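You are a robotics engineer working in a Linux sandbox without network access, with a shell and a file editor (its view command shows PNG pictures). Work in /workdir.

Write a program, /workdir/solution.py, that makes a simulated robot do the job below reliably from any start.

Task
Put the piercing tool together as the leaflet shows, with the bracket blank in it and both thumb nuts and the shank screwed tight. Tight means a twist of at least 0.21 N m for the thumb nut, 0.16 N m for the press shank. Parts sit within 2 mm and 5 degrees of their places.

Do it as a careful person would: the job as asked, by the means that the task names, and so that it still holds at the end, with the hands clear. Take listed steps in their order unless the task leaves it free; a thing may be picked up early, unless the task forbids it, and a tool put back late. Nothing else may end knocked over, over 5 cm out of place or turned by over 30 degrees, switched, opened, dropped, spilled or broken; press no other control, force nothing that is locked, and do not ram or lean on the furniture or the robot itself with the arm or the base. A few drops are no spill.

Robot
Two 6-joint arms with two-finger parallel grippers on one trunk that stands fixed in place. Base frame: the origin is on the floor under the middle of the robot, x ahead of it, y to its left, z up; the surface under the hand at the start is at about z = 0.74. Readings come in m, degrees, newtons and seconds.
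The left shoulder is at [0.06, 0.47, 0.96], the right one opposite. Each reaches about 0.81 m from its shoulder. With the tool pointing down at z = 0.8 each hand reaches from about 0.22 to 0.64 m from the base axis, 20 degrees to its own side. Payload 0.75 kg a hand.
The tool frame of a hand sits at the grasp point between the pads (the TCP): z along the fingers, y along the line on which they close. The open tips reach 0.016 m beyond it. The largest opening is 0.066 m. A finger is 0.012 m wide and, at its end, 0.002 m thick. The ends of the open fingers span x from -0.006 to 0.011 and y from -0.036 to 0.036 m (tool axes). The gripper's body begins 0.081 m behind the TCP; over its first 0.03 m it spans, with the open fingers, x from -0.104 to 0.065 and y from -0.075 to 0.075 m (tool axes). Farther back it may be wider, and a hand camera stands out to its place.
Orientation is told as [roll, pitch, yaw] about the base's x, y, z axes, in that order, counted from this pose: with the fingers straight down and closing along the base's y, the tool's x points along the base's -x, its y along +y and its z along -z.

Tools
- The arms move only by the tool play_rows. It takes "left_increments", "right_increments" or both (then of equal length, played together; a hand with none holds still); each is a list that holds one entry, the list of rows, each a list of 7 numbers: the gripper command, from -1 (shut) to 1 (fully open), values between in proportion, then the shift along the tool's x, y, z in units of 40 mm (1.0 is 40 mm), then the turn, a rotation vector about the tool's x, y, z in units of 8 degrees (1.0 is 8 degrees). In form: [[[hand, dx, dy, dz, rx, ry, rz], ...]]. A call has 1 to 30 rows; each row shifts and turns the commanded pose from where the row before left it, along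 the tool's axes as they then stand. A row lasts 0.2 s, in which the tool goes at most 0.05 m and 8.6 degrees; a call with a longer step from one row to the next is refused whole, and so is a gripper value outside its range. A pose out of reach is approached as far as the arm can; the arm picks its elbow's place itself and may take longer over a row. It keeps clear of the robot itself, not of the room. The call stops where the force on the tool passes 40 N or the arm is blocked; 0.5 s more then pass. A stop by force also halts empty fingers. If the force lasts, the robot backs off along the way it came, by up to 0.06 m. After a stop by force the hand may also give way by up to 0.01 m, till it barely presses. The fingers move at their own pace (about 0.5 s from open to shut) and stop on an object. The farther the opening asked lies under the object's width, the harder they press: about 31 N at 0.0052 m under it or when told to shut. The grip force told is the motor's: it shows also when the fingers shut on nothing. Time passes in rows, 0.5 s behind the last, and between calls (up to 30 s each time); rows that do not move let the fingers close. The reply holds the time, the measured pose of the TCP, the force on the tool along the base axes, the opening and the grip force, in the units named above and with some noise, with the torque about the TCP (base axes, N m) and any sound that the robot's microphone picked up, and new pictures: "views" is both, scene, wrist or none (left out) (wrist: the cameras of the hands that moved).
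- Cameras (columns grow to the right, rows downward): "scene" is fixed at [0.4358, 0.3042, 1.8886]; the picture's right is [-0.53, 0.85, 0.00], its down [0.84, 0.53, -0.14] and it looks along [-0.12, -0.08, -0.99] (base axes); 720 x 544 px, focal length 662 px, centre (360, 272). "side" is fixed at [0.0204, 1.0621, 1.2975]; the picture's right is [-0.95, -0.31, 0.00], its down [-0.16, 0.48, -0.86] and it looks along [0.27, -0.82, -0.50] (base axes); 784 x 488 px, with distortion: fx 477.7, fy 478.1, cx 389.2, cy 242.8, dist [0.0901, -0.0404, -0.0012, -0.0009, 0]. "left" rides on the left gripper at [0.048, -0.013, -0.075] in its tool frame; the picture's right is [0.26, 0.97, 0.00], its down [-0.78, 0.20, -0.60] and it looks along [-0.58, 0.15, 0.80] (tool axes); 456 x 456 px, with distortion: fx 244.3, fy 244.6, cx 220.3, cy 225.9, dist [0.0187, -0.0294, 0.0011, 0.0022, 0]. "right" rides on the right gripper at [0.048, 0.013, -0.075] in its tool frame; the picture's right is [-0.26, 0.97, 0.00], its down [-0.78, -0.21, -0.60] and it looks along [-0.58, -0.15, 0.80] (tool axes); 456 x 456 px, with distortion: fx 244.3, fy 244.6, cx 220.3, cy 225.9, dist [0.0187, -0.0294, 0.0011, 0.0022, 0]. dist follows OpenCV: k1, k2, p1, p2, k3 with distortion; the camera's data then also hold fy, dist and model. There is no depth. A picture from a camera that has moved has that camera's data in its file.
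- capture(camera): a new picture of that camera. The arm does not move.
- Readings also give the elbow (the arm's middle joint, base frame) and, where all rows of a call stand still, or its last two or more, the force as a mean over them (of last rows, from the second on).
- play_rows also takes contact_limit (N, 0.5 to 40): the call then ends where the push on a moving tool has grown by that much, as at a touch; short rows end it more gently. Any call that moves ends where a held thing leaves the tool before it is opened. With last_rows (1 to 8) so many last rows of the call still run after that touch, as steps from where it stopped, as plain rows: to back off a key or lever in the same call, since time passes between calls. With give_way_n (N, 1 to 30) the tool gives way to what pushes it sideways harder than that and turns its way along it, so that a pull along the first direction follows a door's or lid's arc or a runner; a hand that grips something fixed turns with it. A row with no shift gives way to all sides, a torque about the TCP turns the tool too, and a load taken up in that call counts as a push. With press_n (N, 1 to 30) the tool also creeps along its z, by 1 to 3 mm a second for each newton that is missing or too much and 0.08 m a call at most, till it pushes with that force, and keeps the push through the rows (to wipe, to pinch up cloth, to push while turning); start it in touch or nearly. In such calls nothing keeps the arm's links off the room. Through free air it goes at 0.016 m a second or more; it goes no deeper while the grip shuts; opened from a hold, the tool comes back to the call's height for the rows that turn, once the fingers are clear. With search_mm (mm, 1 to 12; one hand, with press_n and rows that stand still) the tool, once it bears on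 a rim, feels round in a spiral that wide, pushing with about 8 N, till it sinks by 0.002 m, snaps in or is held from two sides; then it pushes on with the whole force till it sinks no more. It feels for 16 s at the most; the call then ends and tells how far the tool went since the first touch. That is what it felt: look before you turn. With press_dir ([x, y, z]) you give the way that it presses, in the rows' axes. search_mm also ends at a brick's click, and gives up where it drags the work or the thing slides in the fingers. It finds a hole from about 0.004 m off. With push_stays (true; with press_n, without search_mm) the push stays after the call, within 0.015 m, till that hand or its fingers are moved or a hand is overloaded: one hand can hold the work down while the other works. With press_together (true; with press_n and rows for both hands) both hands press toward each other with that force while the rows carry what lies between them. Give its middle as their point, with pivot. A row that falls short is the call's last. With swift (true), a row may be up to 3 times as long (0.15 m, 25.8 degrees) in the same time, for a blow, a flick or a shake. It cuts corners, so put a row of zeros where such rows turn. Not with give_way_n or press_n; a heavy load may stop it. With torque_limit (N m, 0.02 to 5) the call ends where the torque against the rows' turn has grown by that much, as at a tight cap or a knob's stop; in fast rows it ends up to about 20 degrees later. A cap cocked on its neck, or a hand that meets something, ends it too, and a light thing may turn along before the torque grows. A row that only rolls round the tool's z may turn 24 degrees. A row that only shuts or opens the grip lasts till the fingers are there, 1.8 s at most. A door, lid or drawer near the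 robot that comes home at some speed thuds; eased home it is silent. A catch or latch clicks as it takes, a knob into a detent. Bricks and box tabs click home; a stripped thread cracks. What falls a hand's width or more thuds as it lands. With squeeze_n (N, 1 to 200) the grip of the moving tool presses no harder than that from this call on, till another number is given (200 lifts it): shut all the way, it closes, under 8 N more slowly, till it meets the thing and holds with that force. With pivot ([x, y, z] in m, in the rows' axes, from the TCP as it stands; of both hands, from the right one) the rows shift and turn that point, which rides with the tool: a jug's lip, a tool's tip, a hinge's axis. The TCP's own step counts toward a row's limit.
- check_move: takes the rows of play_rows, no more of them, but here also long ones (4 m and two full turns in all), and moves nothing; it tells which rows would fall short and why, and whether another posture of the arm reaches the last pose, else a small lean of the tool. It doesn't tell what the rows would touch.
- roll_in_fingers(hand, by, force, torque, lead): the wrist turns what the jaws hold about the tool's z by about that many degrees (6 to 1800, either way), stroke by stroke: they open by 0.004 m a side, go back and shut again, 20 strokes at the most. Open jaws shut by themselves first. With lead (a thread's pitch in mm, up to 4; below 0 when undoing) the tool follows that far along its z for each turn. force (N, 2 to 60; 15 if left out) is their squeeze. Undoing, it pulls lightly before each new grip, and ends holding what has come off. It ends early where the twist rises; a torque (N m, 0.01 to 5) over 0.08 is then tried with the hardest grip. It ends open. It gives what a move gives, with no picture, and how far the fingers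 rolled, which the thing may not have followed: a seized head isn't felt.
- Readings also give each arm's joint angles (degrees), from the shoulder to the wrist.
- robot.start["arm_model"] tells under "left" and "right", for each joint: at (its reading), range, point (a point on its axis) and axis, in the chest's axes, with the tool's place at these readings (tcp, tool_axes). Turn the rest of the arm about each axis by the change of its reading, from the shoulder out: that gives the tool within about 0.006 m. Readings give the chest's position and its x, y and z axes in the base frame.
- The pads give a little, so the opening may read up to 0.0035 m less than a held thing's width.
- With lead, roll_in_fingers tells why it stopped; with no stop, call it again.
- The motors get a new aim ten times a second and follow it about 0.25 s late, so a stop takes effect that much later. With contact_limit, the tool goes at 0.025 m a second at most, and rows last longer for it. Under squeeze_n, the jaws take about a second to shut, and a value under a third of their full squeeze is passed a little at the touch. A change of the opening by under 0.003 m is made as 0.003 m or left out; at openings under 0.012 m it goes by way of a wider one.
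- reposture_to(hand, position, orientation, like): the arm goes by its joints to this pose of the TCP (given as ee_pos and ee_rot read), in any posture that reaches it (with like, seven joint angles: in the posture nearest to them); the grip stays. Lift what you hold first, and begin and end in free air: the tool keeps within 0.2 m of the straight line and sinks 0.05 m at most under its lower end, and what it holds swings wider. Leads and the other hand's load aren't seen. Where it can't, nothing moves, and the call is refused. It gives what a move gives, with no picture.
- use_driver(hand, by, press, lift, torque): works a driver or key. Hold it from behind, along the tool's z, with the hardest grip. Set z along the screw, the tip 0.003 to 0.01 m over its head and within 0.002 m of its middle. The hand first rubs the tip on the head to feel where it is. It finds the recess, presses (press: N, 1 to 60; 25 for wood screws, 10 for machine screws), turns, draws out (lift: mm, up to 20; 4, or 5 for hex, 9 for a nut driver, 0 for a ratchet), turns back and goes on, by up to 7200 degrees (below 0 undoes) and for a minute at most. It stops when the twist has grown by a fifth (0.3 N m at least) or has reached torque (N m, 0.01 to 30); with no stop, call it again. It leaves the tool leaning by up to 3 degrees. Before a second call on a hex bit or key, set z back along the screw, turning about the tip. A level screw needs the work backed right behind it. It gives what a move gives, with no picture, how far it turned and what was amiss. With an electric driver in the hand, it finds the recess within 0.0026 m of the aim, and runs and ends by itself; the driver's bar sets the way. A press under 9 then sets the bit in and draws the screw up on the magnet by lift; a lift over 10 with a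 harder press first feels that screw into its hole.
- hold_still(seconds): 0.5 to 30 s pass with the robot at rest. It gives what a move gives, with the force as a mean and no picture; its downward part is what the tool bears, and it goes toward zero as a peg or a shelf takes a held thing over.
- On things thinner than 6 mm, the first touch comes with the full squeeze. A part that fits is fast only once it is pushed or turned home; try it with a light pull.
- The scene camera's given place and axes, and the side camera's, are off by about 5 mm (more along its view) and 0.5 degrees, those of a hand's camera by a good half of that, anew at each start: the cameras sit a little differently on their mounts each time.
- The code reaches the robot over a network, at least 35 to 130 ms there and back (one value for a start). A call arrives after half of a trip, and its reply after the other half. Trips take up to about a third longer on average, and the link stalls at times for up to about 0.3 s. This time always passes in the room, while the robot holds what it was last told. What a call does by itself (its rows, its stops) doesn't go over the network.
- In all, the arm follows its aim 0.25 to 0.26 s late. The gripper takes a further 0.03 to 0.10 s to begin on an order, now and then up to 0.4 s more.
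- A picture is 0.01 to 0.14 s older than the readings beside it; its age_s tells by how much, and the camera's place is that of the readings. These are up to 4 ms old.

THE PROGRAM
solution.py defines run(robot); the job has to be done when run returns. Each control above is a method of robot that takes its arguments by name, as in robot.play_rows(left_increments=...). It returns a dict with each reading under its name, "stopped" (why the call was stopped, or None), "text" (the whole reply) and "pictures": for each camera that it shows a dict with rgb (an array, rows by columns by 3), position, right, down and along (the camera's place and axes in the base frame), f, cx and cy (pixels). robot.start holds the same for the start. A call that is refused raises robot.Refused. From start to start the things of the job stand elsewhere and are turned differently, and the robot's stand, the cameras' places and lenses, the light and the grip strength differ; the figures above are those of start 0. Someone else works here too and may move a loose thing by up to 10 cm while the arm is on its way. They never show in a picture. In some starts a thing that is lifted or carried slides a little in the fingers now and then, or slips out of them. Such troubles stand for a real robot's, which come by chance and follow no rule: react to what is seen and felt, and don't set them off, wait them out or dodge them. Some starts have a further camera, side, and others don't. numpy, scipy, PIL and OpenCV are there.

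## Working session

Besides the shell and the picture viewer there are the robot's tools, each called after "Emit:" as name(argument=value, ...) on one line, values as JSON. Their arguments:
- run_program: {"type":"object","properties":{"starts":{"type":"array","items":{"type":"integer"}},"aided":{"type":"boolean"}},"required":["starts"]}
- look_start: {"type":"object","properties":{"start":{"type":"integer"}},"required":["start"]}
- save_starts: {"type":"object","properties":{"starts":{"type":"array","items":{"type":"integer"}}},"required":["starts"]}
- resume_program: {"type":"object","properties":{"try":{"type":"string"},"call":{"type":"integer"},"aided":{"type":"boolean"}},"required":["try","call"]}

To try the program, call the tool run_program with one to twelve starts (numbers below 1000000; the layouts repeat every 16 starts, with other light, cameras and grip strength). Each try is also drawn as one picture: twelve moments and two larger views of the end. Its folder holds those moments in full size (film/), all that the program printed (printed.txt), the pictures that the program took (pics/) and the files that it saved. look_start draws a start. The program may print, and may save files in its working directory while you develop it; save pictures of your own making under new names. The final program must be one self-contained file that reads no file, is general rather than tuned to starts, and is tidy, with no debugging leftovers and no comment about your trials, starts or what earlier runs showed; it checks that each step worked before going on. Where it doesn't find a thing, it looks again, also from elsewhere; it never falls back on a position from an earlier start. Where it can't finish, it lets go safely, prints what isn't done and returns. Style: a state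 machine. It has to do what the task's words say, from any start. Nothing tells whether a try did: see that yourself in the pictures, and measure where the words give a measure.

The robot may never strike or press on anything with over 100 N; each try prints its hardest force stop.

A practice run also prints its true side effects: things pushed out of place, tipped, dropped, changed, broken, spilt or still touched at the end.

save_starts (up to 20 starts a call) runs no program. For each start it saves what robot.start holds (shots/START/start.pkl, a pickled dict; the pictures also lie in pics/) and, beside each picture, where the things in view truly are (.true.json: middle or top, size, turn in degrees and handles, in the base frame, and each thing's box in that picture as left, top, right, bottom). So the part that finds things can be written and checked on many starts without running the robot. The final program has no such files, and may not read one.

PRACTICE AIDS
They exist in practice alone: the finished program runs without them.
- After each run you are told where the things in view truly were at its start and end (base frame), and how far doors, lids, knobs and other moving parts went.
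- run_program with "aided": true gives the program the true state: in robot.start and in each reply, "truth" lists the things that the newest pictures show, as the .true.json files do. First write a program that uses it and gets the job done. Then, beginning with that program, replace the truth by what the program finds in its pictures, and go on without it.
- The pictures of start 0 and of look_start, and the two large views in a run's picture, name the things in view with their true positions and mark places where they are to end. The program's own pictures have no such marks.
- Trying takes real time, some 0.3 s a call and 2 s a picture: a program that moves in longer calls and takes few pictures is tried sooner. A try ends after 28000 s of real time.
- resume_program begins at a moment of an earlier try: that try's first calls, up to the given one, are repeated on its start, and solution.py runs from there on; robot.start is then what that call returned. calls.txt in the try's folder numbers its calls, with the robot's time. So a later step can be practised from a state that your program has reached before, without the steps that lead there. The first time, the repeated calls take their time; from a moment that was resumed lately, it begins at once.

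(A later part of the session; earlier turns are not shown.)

```bash
cd /workdir; cat src/s80_job.py
```

```text
# ------------------------------------------------------------------ the job

PLATE_PLAY = spread_of(np.array([0.25, 0.25, 0]), np.array([0, 0, 0.2]))
SLIP = spread_of(np.array([2.5, 0.1, 3]), np.array([0.5, 7, 0.5]))
STIFF, TWIST_MARGIN = 0.15, 0.075  # N m: more than a free thread reads; the wrist's friction and the reading's noise
MOST_TRIES, MOST_MISSES, MOST_STROKES, MOST_STIFF_STROKES = 14, 12, 80, 12


class Job:
    """The state machine: each state is a method that returns the next state, or None at the end."""

    def __init__(self, robot):
        self.bench = Bench(robot)
        self.steps = list(STEPS)
        self.ready = self.giving_up = False
        self.leg = self.spin = self.shift = self.angle = None
        self.begin_step()

    def begin_step(self):
        self.tries = self.searches = self.strokes = self.stiff_strokes = self.pulls = 0
        self.failures, self.misses = [], []
        self.placed = None

    def advance(self, state):
        try:
            return state()
        except (Trouble, self.bench.robot.Refused) as trouble:
            print("Trouble:", trouble)
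            self.tries += 1
            return self.recover if self.tries < MOST_TRIES + 4 else self.report

    # ---- looking around

    def clear_view(self):
        for hand in self.bench.hands:
            park(self.bench, hand)
        return self.bench.look_from_above()

    def look_at(self, hand, point, distance, shunned=(), slant=0.0):
        """Takes the hand's camera to a view of the point, the other hand out of the way; None if it cannot get there."""
        T = viewpoint(self.bench, hand, point, distance, shunned, slant)
        if T is None:
            return None
        for other in self.bench.hands:
            if other is not hand:
                park(self.bench, other)
        travel(self.bench, hand, T)
        return self.bench.look(hand)

    def sweep(self, least_area, distance, sought=None):
        """Looks with the hands' cameras at the parts of the table that count as unseen, till the sought kind turns up."""
        bench, tried = self.bench, np.zeros(MAP_SIZE, bool)
        for _ in range(14):
            unseen = bench.unseen & ~tried & (cv2.dilate(bench.top.astype(np.uint8), disc(30 * MM)) > 0)
            for kind, margin in ((BASE, 10 * MM), (LEAFLET, 15 * MM)):
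                if bench.first(kind):
                    unseen &= ~footprint(bench.first(kind), margin if sought else 45 * MM)
            unseen = cv2.morphologyEx(unseen.astype(np.uint8), cv2.MORPH_OPEN, disc(10 * MM))
            area = unseen * cv2.GaussianBlur(unseen.astype(np.float32), (0, 0), 30) * (2 * np.pi * (30 * CELL) ** 2)
            if area.max() < least_area or any(thing.kind is sought for thing in bench.things if thing.parent is bench.room):
                break
            point = MAP_POINTS[np.unravel_index(area.argmax(), MAP_SIZE)].astype(float)
            tried |= np.linalg.norm(MAP_POINTS - point, axis=2) < 60 * MM
            view = self.look_at(bench.hands[0 if point[1] > 0 else 1], point, distance)
            if view:
                if bench.first(BASE):
                    view.observe(bench.first(BASE))
                bench.survey(view)

    def take_stock(self):
        """Finds the base and the leaflet, learns the errors of arms and cameras on them, then finds the parts."""
        bench = self.bench
        view = self.clear_view()
        bench.survey(view)
        if bench.first(BASE) and not view.observe(bench.first(BASE)) and self.tries == 0:
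            bench.forget(bench.first(BASE))
        for kind in (LEAFLET, BASE):
            if not bench.first(kind):
                bench.unseen = WORK_AREA.copy()
                self.sweep(0.002, 0.4, kind)
        base, sights = bench.first(BASE), 0
        if base is None:
            raise Trouble("the base is not in sight")
        for hand in reversed(bench.hands):
            poses = []
            for distance in (0.3, 0.26, 0.22):
                view = self.look_at(hand, base.middle, distance, poses)
                if view:
                    poses.append(hand.pose)
                    view.observe_fingers()
                    sights += bool(view.observe(base))
                    if bench.first(LEAFLET):
                        view.observe(bench.first(LEAFLET))
        if sights < 2:
            bench.forget(base)
            raise Trouble("the base is not where it seemed to be")
        view = self.clear_view()
        view.observe(base)
        for thing in bench.loose():
            bench.forget(thing)
        bench.survey(view)
        self.sweep(0.002, 0.3)
        self.ready = True
        return self.choose

    def search(self):
        """Looks for a missing part: first at what was odd or hidden, then at the things that it may be taken for, then everywhere."""
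        bench, kind = self.bench, self.steps[0].kind
        self.searches += 1
        if self.searches > 4:
            return self.give_up
        doubtful = [thing for thing in bench.loose() if not thing.examined]
        for thing in doubtful:
            if TWINS.get(thing.kind) is kind and sum(other.kind is thing.kind for other in doubtful) > 1:
                thing.kind, thing.rest = kind, kind.rests[0]
                return self.choose
        odd = cv2.morphologyEx(bench.strange.astype(np.uint8), cv2.MORPH_OPEN, disc(2 * MM))
        bench.unseen |= WORK_AREA & (cv2.dilate(odd, disc(25 * MM)) > 0) if self.searches < 3 else WORK_AREA
        if self.searches > 1:
            for thing in doubtful:
                if thing.kind.colour == kind.colour and thing.kind.shape.radius < 2.5 * kind.shape.radius:
                    bench.unseen |= footprint(thing, 25 * MM)
                    bench.forget(thing)
        self.sweep(0.0002, (0.22, 0.2, 0.3, 0.24)[self.searches - 1], kind)
        return self.choose

    # ---- getting a part

    def choose(self):
        if not self.steps:
            return self.finish
        bench, step = self.bench, self.steps[0]
        self.tries += 1
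        if self.tries > MOST_TRIES:
            return self.give_up
        bench.survey(self.clear_view())
        legs = [Planner(bench, thing, step, self.failures).first_leg() for thing in bench.loose() if thing.kind is step.kind]
        self.leg = min(filter(None, legs), key=lambda leg: leg.cost, default=None)
        return self.pick if self.leg else self.search

    def pick(self):
        bench, leg = self.bench, self.leg
        hand, thing, grip = leg.hand, leg.thing, leg.thing.kind.grip

        def tool():
            return thing.pose @ leg.spin @ leg.grasp

        expected, kind = tool(), thing.kind
        hand.set_opening(WIDEST)
        travel(bench, hand, raised(expected, LOOK_RISE))
        view = bench.look(hand)
        view.observe(bench.first(BASE))
        if not bench.examine(view, thing):
            self.failures.append(expected)
            bench.forget(thing)
            bench.survey(view)
            return self.choose
        for other in bench.loose():
            if other is not thing and length(other.middle - thing.middle) < other.kind.shape.radius + 90 * MM:
                view.observe(other)
        if (thing.kind is not kind or length(between(expected, tool())[3:]) > 30 * DEG
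                or np.isinf(Planner(bench, thing, self.steps[0]).table_costs(hand.side, tool()[None])[0])):
            return self.choose
        hand.set_opening(grip.to_take)
        glide(hand, raised(tool(), 20 * MM))
        settle(hand, raised(tool(), 20 * MM), 2 * MM)
        left = lower(hand, tool(), 10 * MM, 5)
        if left < 3 * MM and bench.look(hand).observe(thing):
            settle(hand, raised(tool(), -0.5 * MM), 1.2 * MM, 1.2 * MM)
            hand.set_opening(0)
            if hand.grips(grip.width):
                self.take_into_hand()
                return self.lift
        self.failures.append(tool())
        hand.set_opening(grip.to_take)
        glide(hand, raised(hand.pose, LOOK_RISE))
        thing.lay(bench.room, thing.rest, thing.place, 4, 5)
        return self.choose

    def take_into_hand(self):
        """The fingers have shut: they have centred the part and laid it square to themselves."""
        hand, thing = self.leg.hand, self.leg.thing
        grip = thing.kind.grip
        local = thing.seen_from(hand)[0] @ self.leg.spin
        middle, across = carry(local, grip.middle), local[:3, 1] * np.sign(local[1, 1])
        R = rot_exp(np.cross(across, [0, 1, 0])) @ local[:3, :3]
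        local = pose(R, middle * [1, 0, 1] - R @ grip.middle)
        thing.put(hand, local, carried_spread(lever(local[:3, 3] - grip.pad), spread_of(np.array([0.6, 0.3, 0.6]), np.array([1, 2, 1]))))
        hand.hold(thing)

    def watch_held(self, view):
        """Sees how the part now sits in the fingers."""
        thing = view.hand.held
        pivot = lever(thing.local[:3, 3] - thing.kind.grip.pad)
        thing.loosen(carried_spread(pivot, spread_of(0.05, 0.15)))
        return any(view.observe(thing, carried_spread(pivot, scale * SLIP)) for scale in (1, 6))

    def lift(self):
        hand = self.leg.hand
        for limit in (LIFTING_LIMIT, LIFTING_LIMIT - 0.6, LIFTING_LIMIT - 1.2):
            if shoulder_load(hand.joints, hand.payload) > limit:
                drag_nearer(self.bench, hand, limit - 0.2)
            start = hand.pose
            glide(hand, raised(start, 16 * MM), 5 * MM)
            if hand.pose[2, 3] - start[2, 3] > 7 * MM:
                break
            hand.bias = np.zeros(6)
            glide(hand, start)
        else:
            raise Trouble("the " + hand.held.kind.name + " does not come off the table")
        if not self.watch_held(self.bench.look(hand)):
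            raise Trouble("the " + hand.held.kind.name + " is not seen in the fingers")
        return self.set_down if self.leg.stop else self.bring

    def let_go(self, hand, grip, rise):
        hand.set_opening(grip.to_let_go)
        hand.hold(None)
        hand.rest()
        glide(hand, raised(hand.pose, rise), 8 * MM)

    def set_down(self):
        bench, leg = self.bench, self.leg
        hand, thing = leg.hand, leg.thing
        planner = Planner(bench, thing, self.steps[0])
        if np.isinf(planner.stop_pose(leg, leg.stop)[0]):
            leg.stop = planner.way_out(leg)
        goal = planner.stop_pose(leg, leg.stop)[1]

        def over_table(height):
            T = goal @ leg.hold
            return raised(T, TABLE + height - carry(T @ thing.local, thing.kind.shape.corners)[:, 2].min())

        travel(bench, hand, over_table(15 * MM))
        view = bench.look(hand)
        view.observe(bench.first(BASE))
        self.watch_held(view)
        glide(hand, over_table(6 * MM))
        lower(hand, raised(goal @ leg.hold, -6 * MM), 4 * MM, thing.kind.weight + 3)
        thing.lay(bench.room, leg.stop[0], leg.stop[0].place_of(hand.pose @ inverse(leg.hold)), *((4, 5) if leg.pivoted else (1.5, 2)))
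        self.let_go(hand, thing.kind.grip, 35 * MM)
        return self.give_up if self.giving_up else self.choose

    # ---- fitting it

    @property
    def seat(self):
        return self.bench.fitted(self.steps[0].host).pose @ self.steps[0].seat

    def tool_over_seat(self, height):
        return raised(self.seat @ self.spin, height) @ inverse(self.leg.thing.local)

    def watch_tool(self, view):
        """Sees where the base and the larger parts on it are from here; the plates have some play."""
        base = self.bench.first(BASE)
        view.observe(base)
        for thing in self.bench.things:
            if thing.parent is base and thing is not self.placed and thing.kind in (DIE_PLATE, PUNCH_PLATE, TOP_PLATE, NUT):
                thing.loosen(PLATE_PLAY * (thing.kind is not NUT))
                view.observe(thing)

    def bring(self):
        bench, hand, thing, step = self.bench, self.leg.hand, self.leg.thing, self.steps[0]
        costs = Planner(bench, thing, step).seat_costs(hand.side, inverse(thing.local)[None])[0]
        self.spin, self.misses = spins(thing.kind, True)[costs.argmin()], []
        travel(bench, hand, self.tool_over_seat(step.entry + HOVER))
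        return self.line_up

    def line_up(self):
        hand, step = self.leg.hand, self.steps[0]
        if len(self.misses) >= MOST_MISSES:
            raise Trouble("the " + step.name + " does not go in")
        self.shift, sights = likeliest_hole(self.misses), 0
        for _ in range(3):
            view = self.bench.look(hand)
            self.watch_tool(view)
            sights += self.watch_held(view)
            if self.leg.pivoted:
                raise Trouble("the " + step.kind.name + " has turned in the fingers")
            goal = shifted(self.tool_over_seat(step.entry + 3 * MM), self.shift)
            near = length(miss(hand, goal)[:2]) < 2.5 * MM and length(miss(hand, goal)) < 5 * MM
            settle(hand, goal, 0.5 * MM, 2 * MM)
            if near and sights:
                break
        if not sights:
            raise Trouble("the " + step.kind.name + " is not seen in the fingers")
        return self.insert

    def insert(self):
        """Lowers the part into its guide, and sees that it went in rather than gave way in the fingers."""
        hand, thing, step = self.leg.hand, self.leg.thing, self.steps[0]
        depth, before = min(5 * MM, step.entry - step.drop), thing.local
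        left = lower(hand, shifted(self.tool_over_seat(step.entry - depth), self.shift), 3 * MM, thing.kind.weight + 4)
        self.watch_held(self.bench.look(hand))
        corners = thing.kind.shape.corners
        given = (carry(hand.pose @ thing.local, corners) - carry(hand.pose @ before, corners))[:, 2].max()
        if step.torque:
            return self.start_thread
        return self.back_off if left + max(given - 1.5 * MM, 0) >= 2 * MM or self.leg.pivoted else self.push_home

    def push_home(self):
        hand, weight, drop = self.leg.hand, self.leg.thing.kind.weight, self.steps[0].drop
        if lower(hand, self.tool_over_seat(drop + 2 * MM), 10 * MM, weight + 8) >= 2 * MM:
            return self.back_off
        left = lower(hand, self.tool_over_seat(drop or -5 * MM), 3.5 * MM, weight + 3)
        return self.release if left < (2 if drop else 7) * MM else self.back_off

    def back_off(self):
        hand, step = self.leg.hand, self.steps[0]
        landed = -miss(hand, self.tool_over_seat(step.entry))
        if abs(landed[2]) < 3 * MM:
            self.bench.note_touch(self.leg.thing, self.bench.fitted(step.host), landed[2] + 0.5 * MM)
        self.misses.append(landed)
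        glide(hand, raised(hand.pose, max(0, -landed[2]) + 5 * MM), 6 * MM)
        return self.line_up

    def leave_on_seat(self, height, off=np.zeros(6)):
        base, self.placed = self.bench.first(BASE), self.leg.thing
        spread = spread_of(np.array([0.6, 0.6, 0.15 + height / MM]), np.array([0.1, 0.1, 0.4]))
        self.placed.put(base, inverse(base.pose) @ raised(nudged(self.seat, off), height), spread)
        self.leg.hand.hold(None)

    def release(self):
        self.leave_on_seat(0)
        self.let_go(self.leg.hand, self.placed.kind.grip, self.steps[0].entry + HOVER)
        return self.check

    # ---- screwing it down

    def tool_on_screw(self, angle):
        """The tool's pose on the part, turned clockwise about the screw's axis."""
        return raised(self.seat @ self.spin @ pose(rot_z(-angle)), 3.5 * MM) @ self.leg.grasp

    def swing_to(self, angle):
        """Turns the hand about the screw: by the wrist alone if the tool is upright, else with the whole arm."""
        hand, start, self.angle = self.leg.hand, self.angle, angle
        if tilt_of(self.leg.grasp) < 1 * DEG:
            return hand.roll(angle - start)
        angles = np.linspace(start, angle, int(abs(angle - start) / (8 * DEG)) + 2)
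        path, bias = np.array([hand.reading_at(self.tool_on_screw(angle)) for angle in angles]), hand.bias
        stopped = hand.follow(path[1:] + (hand.joints - path[0]) * (hand.grip < -0.9))
        hand.bias = bias
        return stopped

    def start_thread(self):
        """Turns the part onto its thread and tries it with a light pull, before the fingers let go of it."""
        hand, thing = self.leg.hand, self.leg.thing
        lower(hand, self.tool_over_seat(0), 3 * MM, thing.kind.weight + 3)
        landed = -miss(hand, self.tool_over_seat(self.steps[0].entry))
        self.angle = self.pulls = self.stiff_strokes = 0
        self.swing_to(min(120 * DEG, room_to_turn(self.bench, hand, self.tool_on_screw, thing)[1]))
        if comes_up(hand, 3):
            self.misses.append(landed)
            glide(hand, raised(hand.pose, max(0, -landed[2]) + 3 * MM), 6 * MM)
            return self.line_up
        self.leave_on_seat(4 * MM)
        return self.turn

    def turn(self):
        """One stroke, in bits that get short as the twist rises; it ends before slipping fingers can creep off the part."""
        hand, grip = self.leg.hand, self.placed.kind.grip
        needed = self.steps[0].torque + TWIST_MARGIN + 0.1 * np.sin(tilt_of(hand.pose))
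        start, end, peak = self.angle, room_to_turn(self.bench, hand, self.tool_on_screw, self.placed)[1], 0.0
        while self.angle < end - 1 * DEG and peak < needed and hand.grips(grip.width + 1 * MM):
            if self.swing_to(min(end, self.angle + (8 if peak > STIFF or self.stiff_strokes else 20) * DEG)):
                break
            if hand.twist > STIFF:
                peak = max(peak, hand.twist - 0.07)
                hand.rest(3)
                peak = max(peak, hand.twist)
            if peak > STIFF:
                end = min(end, self.angle + 40 * DEG)
            elif self.angle - start > 45 * DEG:
                self.pulls = self.stiff_strokes = 0
        self.strokes += 1
        self.stiff_strokes += peak > STIFF
        self.pulls += peak >= needed
        done = self.pulls >= 2 or self.stiff_strokes >= MOST_STIFF_STROKES or self.strokes % MOST_STROKES == 0
        slipped_off = hand.opening < grip.width - 6 * MM
        if not slipped_off:
            hand.set_opening(grip.to_take)
        if done or slipped_off:
            self.leave_screw()
            return self.check if done else self.return_to_screw
        return self.regrip

    def leave_screw(self):
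        glide(self.leg.hand, raised(self.leg.hand.pose, 30 * MM), 8 * MM)

    def regrip(self):
        hand, grip = self.leg.hand, self.placed.kind.grip
        start, end = room_to_turn(self.bench, hand, self.tool_on_screw, self.placed)
        hand.relax()
        if self.swing_to(max(start, end - 90 * DEG) if self.stiff_strokes else start):
            raise Trouble("the hand does not turn back")
        self.watch_tool(self.bench.look(hand))
        goal = self.tool_on_screw(self.angle)
        if length(miss(hand, goal)) < 9 * MM:
            settle(hand, goal, (1.2 if self.stiff_strokes else 1.8) * MM, 2.2 * MM, 8)
            hand.set_opening(0)
            if hand.grips(grip.width):
                hand.relax()
                return self.turn
            hand.set_opening(grip.to_take)
        raise Trouble("the fingers miss the " + self.placed.kind.name)

    def return_to_screw(self):
        hand, self.angle = self.leg.hand, 0
        hand.set_opening(self.placed.kind.grip.to_take)
        travel(self.bench, hand, raised(self.tool_on_screw(0), 30 * MM))
        self.watch_tool(self.bench.look(hand))
        settle(hand, raised(self.tool_on_screw(0), 30 * MM), 1.5 * MM, 3 * MM)
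        if lower(hand, self.tool_on_screw(0), 10 * MM, 5) > 4 * MM:
            raise Trouble("the fingers land on the " + self.placed.kind.name)
        return self.regrip

    # ---- checking, recovering and ending

    def check(self):
        """Measures how the part sits; looks again from other sides before it calls that wrong."""
        bench, hand, thing, step = self.bench, self.leg.hand, self.placed, self.steps[0]
        poses, off = [], None
        for spread in (spread_of(np.array([1.2, 1.2, 2]), 2), spread_of(np.array([2, 2, 5]), 5), spread_of(np.array([4, 4, 9]), 8)):
            view = self.look_at(hand, thing.middle, 0.12 + 0.6 * thing.kind.shape.radius, poses, 45 * DEG)
            if view:
                poses.append(hand.pose)
                self.watch_tool(view)
                if view.observe(thing, spread):
                    off = between(self.seat, thing.pose)
                    if length(off[:2]) < 2 * MM and off[2] < 1.8 * MM and tilt_of(thing.pose) < 4 * DEG:
                        if step.torque and self.pulls < 2:
                            break
                        self.leave_on_seat(0, off * [1, 1, 0, 0, 0, not thing.kind.round])
                        self.steps.pop(0)
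                        self.begin_step()
                        return self.choose
        self.tries += 1
        if off is not None and step.torque and length(off[:2]) < 2.5 * MM and self.tries <= MOST_TRIES:
            self.pulls, self.stiff_strokes = min(self.pulls, 1), min(self.stiff_strokes, 1)
            return self.return_to_screw
        if off is not None:
            thing.attach(bench.room)
            thing.rest, thing.examined = thing.kind.rests[0], True
        else:
            bench.forget(thing)
        self.placed = None
        return self.choose

    def recover(self):
        """Gets the hands into free air, and a part that is still held back onto the table."""
        bench = self.bench
        for hand in bench.hands:
            hand.rest()
            thing = hand.held
            if thing and hand.opening < thing.kind.grip.width - 5 * MM:
                if self.leg.stop is None and length((thing.pose - self.seat)[:2, 3]) < 8 * MM:
                    self.leave_on_seat(0)
                else:
                    bench.forget(thing)
                    hand.hold(None)
            if not hand.held and hand.grip < 0 and self.leg:
                hand.set_opening(self.leg.thing.kind.grip.to_let_go)
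            Route(bench, hand).rise()
            if hand.held:
                self.leg.stop = Planner(bench, thing, self.steps[0]).way_out(self.leg)
                return self.set_down
        if self.giving_up or self.tries > MOST_TRIES:
            return self.give_up
        return self.check if self.placed else self.choose if self.ready else self.take_stock

    def give_up(self):
        self.giving_up = True
        return self.recover if any(hand.held for hand in self.bench.hands) else self.finish

    def finish(self):
        for hand in self.bench.hands:
            park(self.bench, hand)
        return self.report

    def report(self):
        if self.steps:
            print("Not done:", ", ".join(step.name for step in self.steps))
        else:
            print("The piercing tool is together, with the nuts and the shank tight.")


def footprint(thing, margin):
    mask = np.zeros(MAP_SIZE, np.uint8)
    fill_hull(mask, (carry(thing.pose, thing.kind.shape.corners)[:, :2] - MAP_CORNER) / CELL)
    return cv2.dilate(mask, disc(margin)) > 0


def run(robot):
    job = Job(robot)
    state = job.take_stock
    while state:
        state = job.advance(state)
```

```bash
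cd /workdir; cat src/s65_plan.py src/s70_moves.py
```

```text
# ------------------------------------------------------------------ planning how a part gets to its seat

LOOK_RISE, HOVER = 45 * MM, 8 * MM
COST_OF_A_STOP, STEEPEST = 4.0, 56 * DEG


def spins(kind, upright):
    """The turns about its own axis that leave a part as it is, and its y axis level."""
    angles = np.arange(0, 360, 15) if kind.round and upright else [0] if kind.period > np.pi else [0, 180]
    return np.array([pose(rot_z(angle * DEG)) for angle in angles])


def grasps(kind):
    """The tool's poses on a part that are worth trying."""
    tools = [kind.grip.tool(lean) for lean in kind.grip.leans]
    if kind.period > np.pi:
        across = pose(p=kind.grip.middle) @ pose(rot_z(np.pi), -rot_z(np.pi) @ kind.grip.middle)
        tools += [across @ tool for tool in tools]
    return np.array(tools)


def posture_costs(side, tools, rise, payload=0.0):
    """What it costs the arm to be at the tool poses and to rise from there."""
    q = joints_for(side, tools)
    cost = strain(q) + strain(joints_for(side, raised(tools, rise)))
    cost += 3 * np.clip(shoulder_load(q, payload) - LIFTING_LIMIT + 0.7, 0, None) ** 2
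    slant = np.arccos(np.clip(-tools[..., 2, 2], -1, 1))
    return np.where(slant > STEEPEST + 0.5 * DEG, np.inf, cost + (slant / (32 * DEG)) ** 2)


def holding_costs(side, tools, rise, payload, obstacles, opening):
    cost = posture_costs(side, tools, rise, payload)
    possible = np.isfinite(cost)
    if possible.any():
        cost[possible] += obstacles.crowding(side, opening, tools[possible])
    return cost


def aiming_costs(side, tools):
    """An arm that is stretched out is unsteady, and a camera that looks flat misjudges how far away things are."""
    bend = joints_for(side, tools)[..., 2] - ELBOW_STRAIGHT
    steepness = np.maximum(-tools[..., 2, :3] @ [-0.5, 0, 0.87], 0.3)
    return 0.25 / np.sin(np.clip(bend, 5 * DEG, 90 * DEG)) ** 2 + 0.5 * (1 / steepness ** 2 - 1)


class Leg:
    """One carry: the hand takes the part, turned by spin, at grasp; to its seat, or to a stop (rest, place) on the table."""

    def __init__(self, thing, hand, spin, grasp, stop, cost):
        self.thing, self.hand, self.spin, self.grasp, self.stop, self.cost = thing, hand, spin, grasp, stop, cost
        self.origin = thing.rest, thing.place

    @property
    def pivoted(self):
        """Whether the part has turned so far in the fingers that it needs a new grip."""
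        return length(between(self.thing.local @ self.grasp, np.eye(4))[3:]) > 12 * DEG

    @property
    def hold(self):
        """The tool's pose on the part when that rests on the table, which lays a pivoted part flat again."""
        return self.grasp if self.pivoted else inverse(self.thing.local)


class Planner:
    """Finds the cheapest way of a loose part to a step's seat, if need be with stops on the table for a new grip."""

    def __init__(self, bench, thing, step, failures=()):
        self.bench, self.thing, self.step, self.kind, self.failures = bench, thing, step, thing.kind, failures
        self.obstacles = bench.obstacles(but=thing)
        self.grasps = grasps(self.kind)

    def table_costs(self, side, tools):
        return holding_costs(side, tools, LOOK_RISE, self.kind.weight, self.obstacles, self.kind.grip.to_take)

    def seats(self):
        return self.bench.fitted(self.step.host).pose @ self.step.seat @ spins(self.kind, True)

    def seat_costs(self, side, grasps):
        """For each grasp and each turn of the part on its seat."""
        step = self.step
        tools = raised(self.seats()[None] @ grasps[:, None], step.drop)
        rise = step.entry + HOVER - step.drop
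        cost = holding_costs(side, tools, rise, self.kind.weight, self.obstacles, self.kind.grip.to_let_go)
        cost += aiming_costs(side, raised(tools, step.entry - step.drop))
        if self.kind.round:  # looking along the base, the camera cannot tell how far along it the hand is
            cost += 1.5 * (tools[..., :3, 0] @ self.bench.first(BASE).pose[:3, 0]) ** 2
        if step.torque:
            cost = sum(np.roll(cost, spins_on, 1) for spins_on in (-2, 0, 2)) / 3
            cost += 4 * (tilt_of(tools) > 1 * DEG) + (joints_for(side, tools)[..., 5] + np.pi) / (2 * np.pi)
        return cost + (tilt_of(tools) / (32 * DEG)) ** 2

    def _taking_costs(self, side):
        """For each grasp and each of the part's spins as it lies."""
        tools = (self.thing.pose @ spins(self.kind, self.thing.rest is self.kind.rests[0]))[None] @ self.grasps[:, None]
        cost = self.table_costs(side, tools)
        for failed in self.failures:
            alike = np.einsum("...ij,ij->...", tools[..., :3, :3], failed[:3, :3]) > 1 + 2 * np.cos(20 * DEG)
            cost += 1.5 * (alike & (np.linalg.norm(tools[..., :3, 3] - failed[:3, 3], axis=-1) < 40 * MM))
        return cost

    def _stops(self):
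        """The rests and places where the part has room on bare table, and what each costs."""
        clear = cv2.erode((self.bench.top & ~self.bench.unseen).astype(np.uint8), disc(24 * MM)) > 0
        strange = cv2.morphologyEx(self.bench.strange.astype(np.uint8), cv2.MORPH_OPEN, disc(4 * MM))
        clear &= cv2.dilate(strange, disc(14 * MM)) == 0
        spots = [(x, y) for x in np.arange(0.215, 0.56, 0.022) for y in np.arange(-0.2, 0.46, 0.022)]
        stops, costs = [], []
        for rest in self.kind.rests[self.kind is PUNCH:2 if self.kind in (PUNCH, SHANK) else 1]:
            places = [(x, y, yaw) for x, y in spots for yaw in np.arange(0, rest.period + 1e-9, rest.period / 12 or 1)[:12]]
            points = carry_all(np.array([rest.at(*place) for place in places]), part_points(self.kind.shape)[::2])
            cells = np.round((points[..., :2] - MAP_CORNER) / CELL).astype(int)
            on_table = np.nonzero(clear[cells[..., 0], cells[..., 1]].all(1))[0]
            gaps = self.obstacles.gaps(points[on_table]).min(1) if len(on_table) else []
            for k, gap in zip(on_table, gaps):
                if gap > 6 * MM:
                    stops.append((rest, places[k]))
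                    costs.append(COST_OF_A_STOP + 1.5 * (1 - gap / FAR_ENOUGH) ** 2)
        return stops, np.array(costs)

    def _tools_at(self, stops):
        poses = np.array([rest.at(*place) for rest, place in stops])[:, None] @ spins(self.kind, stops[0][0] is self.kind.rests[0])
        return poses[:, None] @ self.grasps[:, None]

    def _by_way_of_stops(self, taking, seating):
        """The costs of finishing from each hold (hand and grasp) and the first stop on the way; None for no stop."""
        stops, stop_costs = self._stops()
        if not stops:
            return seating, None
        groups = [[stop for stop in stops if stop[0] is rest] for rest in self.kind.rests]
        holds = np.vstack([np.hstack([posture_costs(side, tools, LOOK_RISE, self.kind.weight).min(2) for side in SIDES])
                           for tools in map(self._tools_at, filter(None, groups))])
        checked = set()
        while True:
            finishing, choices = seating, []
            for _ in range(2):
                leaving = holds + finishing
                through = holds + (leaving.min(1) + stop_costs)[:, None]
                choices.append((np.where(through.min(0) < seating, through.argmin(0), -1), leaving))
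                finishing = np.minimum(seating, through.min(0))
            hold, way = (taking + finishing).argmin(), []
            for first_stops, leaving in reversed(choices):
                if first_stops[hold] < 0:
                    break
                way.append(first_stops[hold])
                hold = leaving[way[-1]].argmin()
            if checked.issuperset(way) or np.isinf((taking + finishing).min()):
                return finishing, stops[way[0]] if way else None
            for k in set(way) - checked:
                tools = self._tools_at([stops[k]])[0]
                holds[k] = np.hstack([self.table_costs(side, tools).min(1) for side in SIDES])
                checked.add(k)

    def way_out(self, leg):
        """A stop that is cheap to reach for the part in the hand; if there is none, the place where it was taken."""
        stops, costs = self._stops()
        for k, (rest, place) in enumerate(stops):
            tools = rest.at(*place) @ spins(self.kind, rest is self.kind.rests[0]) @ leg.hold
            costs[k] += posture_costs(leg.hand.side, tools, LOOK_RISE, self.kind.weight).min()
        for k in np.argsort(costs)[:200]:
            if np.isfinite(self.stop_pose(leg, stops[k])[0]):
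                return stops[k]
        return leg.origin

    def stop_pose(self, leg, stop):
        """What it costs to set down the held part at a stop, and the part's pose there."""
        rest, place = stop
        poses = rest.at(*place) @ spins(self.kind, rest is self.kind.rests[0])
        costs = self.table_costs(leg.hand.side, raised(poses @ leg.hold, 3 * MM))
        return costs.min(), poses[costs.argmin()]

    def first_leg(self):
        """The first carry of the cheapest way; None if there is no way."""
        by_spin = np.vstack([self._taking_costs(side) for side in SIDES])
        taking = by_spin.min(1)
        finishing, stop = np.hstack([self.seat_costs(side, self.grasps).min(1) for side in SIDES]), None
        if (taking + finishing).min() > taking.min() + finishing.min() + COST_OF_A_STOP:
            finishing, stop = self._by_way_of_stops(taking, finishing)
        hold = (taking + finishing).argmin()
        if np.isinf(taking[hold] + finishing[hold]):
            return None
        hand, grasp = divmod(hold, len(self.grasps))
        spin = spins(self.kind, self.thing.rest is self.kind.rests[0])[by_spin[hold].argmin()]
        return Leg(self.thing, self.bench.hands[hand], spin, self.grasps[grasp], stop, taking[hold] + finishing[hold])


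# ------------------------------------------------------------------ moving a hand

class Trouble(Exception):
    """Something did not go as it should."""


class Route:
    """Finds a way for a hand and what it holds through free air: straight up, across and straight down."""
    ROOMY = 22 * MM

    def __init__(self, bench, hand):
        self.hand, self.obstacles = hand, bench.obstacles()
        self.points = hand_points(hand.side, hand.opening)[0]
        if hand.held:
            self.points = np.vstack([self.points, carry(hand.held.local, part_points(hand.held.kind.shape))])

    def gaps(self, tools):
        """How far the hand stays from the known things, and from the height of things that may have been moved."""
        points = carry_all(tools, self.points)
        return np.minimum(self.obstacles.gaps(points), points[..., 2] - TABLE - 20 * MM).min(1)

    def _column(self, T, extra):
        """The joints from T straight up till there is room, and extra beyond that, as far as the arm reaches."""
        tools = np.array([raised(T, height) for height in np.arange(0, 0.3, 0.01)])
        joints = joints_for(self.hand.side, tools)
        within_reach = np.append(np.isfinite(strain(joints[1:])), False).argmin()
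        roomy = np.append(self.gaps(tools) >= self.ROOMY, True).argmax()
        return joints[:min(within_reach, roomy + int(extra / 0.01)) + 1]

    def rise(self):
        """Takes the hand straight up till there is room."""
        column = self._column(self.hand.pose, 0)[1:]
        if len(column):
            self.hand.follow([q - self.hand.joint_errors(q) for q in column], 10 * MM)

    def _across(self, first, last, pull):
        """From first to last by way of postures that are drawn in towards the shoulder by that share."""
        drawn_in = [q + pull * np.array([0, -5 * DEG - q[1], 100 * DEG - q[2], -q[3], 80 * DEG - q[4], 0]) for q in (first, last)]
        corners = [first, *drawn_in, last]
        return np.vstack([first] + [np.linspace(a, b, int(np.abs(b - a).max() / (2 * DEG)) + 2)[1:] for a, b in zip(corners, corners[1:])])

    def to(self, T):
        """The readings along the best way to the tool pose T."""
        hand, best = self.hand, (np.inf, None)
        for extra in (0, 0.04, 0.1):
            up, down = self._column(hand.pose, extra), self._column(T, extra)[::-1]
            up[0] = hand.true_joints
            for pull in (0, 0.2, 0.5, 1):
                across = self._across(up[-1], down[0], pull)
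                tools = np.array([tool_at(hand.side, q) for q in across])
                gaps, way = self.gaps(tools), np.linalg.norm(np.diff(tools[:, :3, 3], axis=0), axis=1)
                cost = 0.01 * (len(up) + len(down)) + (way + 0.002) @ (1 + 60 * np.clip(1 - gaps[1:] / self.ROOMY, 0, 1) ** 2)
                if cost < best[0] and gaps.min() >= min(11 * MM, gaps[0], gaps[-1]) - 3 * MM:
                    best = cost, np.vstack([up, across, down])
        if best[1] is None:
            raise Trouble("no free way for the " + hand.side + " hand")
        return np.array([q - hand.joint_errors(q) for q in best[1][1:-1]] + [hand.reading_at(T)])


def travel(bench, hand, T):
    stopped = hand.follow(Route(bench, hand).to(T))
    if stopped:
        raise Trouble(stopped)


def glide(hand, T, pace=15 * MM):
    stopped = hand.follow(hand.line_to(T, hand.business_end), pace)
    if stopped:
        raise Trouble(stopped)


def miss(hand, T):
    """How far the hand's business end is from where it would be with the tool at T."""
    return carry(T, hand.business_end) - carry(hand.pose, hand.business_end)


def settle(hand, T, tolerance, slack=1.5 * MM, tries=5):
    """Goes to T again until the hand is within the tolerance sideways and within the slack of its height."""
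    for _ in range(tries):
        off = miss(hand, T)
        if length(off[:2]) < tolerance and abs(off[2]) < slack and length(between(hand.pose, T)[3:]) < 1.5 * DEG:
            return True
        glide(hand, T)
    return False


def lower(hand, T, stride, push):
    """Goes down to T in strides, unless something holds the hand up with about that push; returns the way left."""
    bias, lag = hand.bias, push * hand.softness()
    due = left = -miss(hand, T)[2]
    while left > 0.9 * MM and left - due < lag:
        due = max(due - stride, min(due - 1.5 * MM, 0), left - lag - stride / 2)
        glide(hand, raised(T, due), stride / 2.5)
        hand.bias, left = bias, -miss(hand, T)[2]
    return left


def comes_up(hand, pull):
    """Whether the hand rises with what it holds under about that pull."""
    bias, start = hand.bias, hand.pose
    for height in np.arange(2 * MM, pull * hand.softness() + 3.6 * MM, 1.5 * MM):
        glide(hand, raised(start, height))
        hand.bias = bias
        if hand.pose[2, 3] - start[2, 3] > 2.5 * MM:
            return True
    hand.relax()
    return False


def drag_nearer(bench, hand, limit):
    """Draws the held part along the table, by the freest way, to where its load on the shoulder is within the limit."""
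    route, inward, rivals = Route(bench, hand), (SHOULDER[hand.side] - hand.pose[:3, 3]) * [1, 1, 0], []
    for turn in np.arange(-60, 61, 15) * DEG:
        way = rot_z(turn) @ inward / length(inward)
        tools = np.array([shifted(hand.pose, distance * way) for distance in np.arange(0, 0.15, 0.005)])
        count = np.append(shoulder_load(joints_for(hand.side, tools[:-1]), hand.payload) < limit, True).argmax() + 1
        gap = route.obstacles.gaps(carry_all(tools[count // 3:count], route.points)).min()
        rivals.append((min(gap, 12 * MM) - count * 0.2 * MM, tools[count - 1]))
    hand.payload = 0.5 * hand.held.kind.weight
    glide(hand, max(rivals, key=lambda rival: rival[0])[1], 6 * MM)
    hand.hold(hand.held)


def room_to_turn(bench, hand, tool_at_angle, thing):
    """The angles between which the open hand may turn to and fro round the thing without touching anything."""
    tools = np.array([tool_at_angle(angle) for angle in np.arange(-34, 35) * 10 * DEG])
    q = joints_for(hand.side, tools)
    q = q - hand.joint_errors(q[34])
    free = (np.minimum(q - LOWEST_JOINTS, HIGHEST_JOINTS - q).min(1) > 3 * DEG) & (q[:, 2] > min(32 * DEG, q[34, 2] - 3 * DEG))
    free &= shoulder_load(q, 0) < max(LIFTING_LIMIT, shoulder_load(q[34], 0) + 0.1)
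    points = hand_points(hand.side, thing.kind.grip.to_take)[0]
    free[free] = bench.obstacles(but=thing).gaps(carry_all(tools[free], points[points[:, 2] < 0])).min(1) > 6 * MM
    return -10 * DEG * np.append(free[33::-1], False).argmin(), 10 * DEG * np.append(free[35:], False).argmin()


def likeliest_hole(misses):
    """Where to aim next, as a shift from the believed seat, when the part has met the rim at those shifts."""
    grid = np.arange(-3, 3.01, 0.25) * MM
    shifts = np.stack(np.meshgrid(grid, grid, [0]), -1).reshape(-1, 3)
    chance = (1 + (shifts ** 2).sum(1) / (1.2 * MM) ** 2) ** -2
    for missed in misses:
        chance *= 1 - 0.7 * np.exp(-((shifts - missed)[:, :2] ** 2).sum(1) / (0.8 * MM) ** 2)
    return shifts[chance.argmax()]


def park(bench, hand):
    end = 1 if hand.side == "left" else -1
    T = pose(rot_z(end * 90 * DEG) @ TOOL_DOWN, (0.06, end * 0.72, 1.04))
    if length(miss(hand, T)) > 40 * MM:
        travel(bench, hand, T)
    if not hand.aim_known:
        hand.reset_aim()


def viewpoint(bench, hand, point, distance, shunned, slant):
    """A tool pose, unlike the shunned ones, from which the camera sees the point past the fingers at about that slant."""
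    mount = hand.camera.local
    sight = mount[:3, :3] @ [0, -0.37, 0.93]
    tools, costs = [], []
    for yaw in np.arange(0, 360, 15) * DEG:
        for pitch in np.array([-45, -30, -15, 0, 15, 30]) * DEG:
            R = rot_z(yaw) @ rot_y(pitch) @ TOOL_DOWN
            for stretch in (1, 1.25, 1.5):
                tools.append(pose(R, point - R @ (mount[:3, 3] + stretch * distance * sight)))
                costs.append(3 * (stretch - 1) + 2 * (1 + 3 * slant) * (np.arccos(-(R @ sight)[2]) - slant) ** 2)
    tools = np.array(tools)
    costs = costs + posture_costs(hand.side, tools, 10 * MM)
    for other in shunned:
        costs += 4 * np.exp(2 * (np.einsum("nij,ij->n", tools[:, :3, :3], other[:3, :3]) - 3))
    possible = np.nonzero(np.isfinite(costs))[0]
    if len(possible):
        possible = possible[Route(bench, hand).gaps(tools[possible]) > 20 * MM]
    return tools[possible[costs[possible].argmin()]] if len(possible) else None
```

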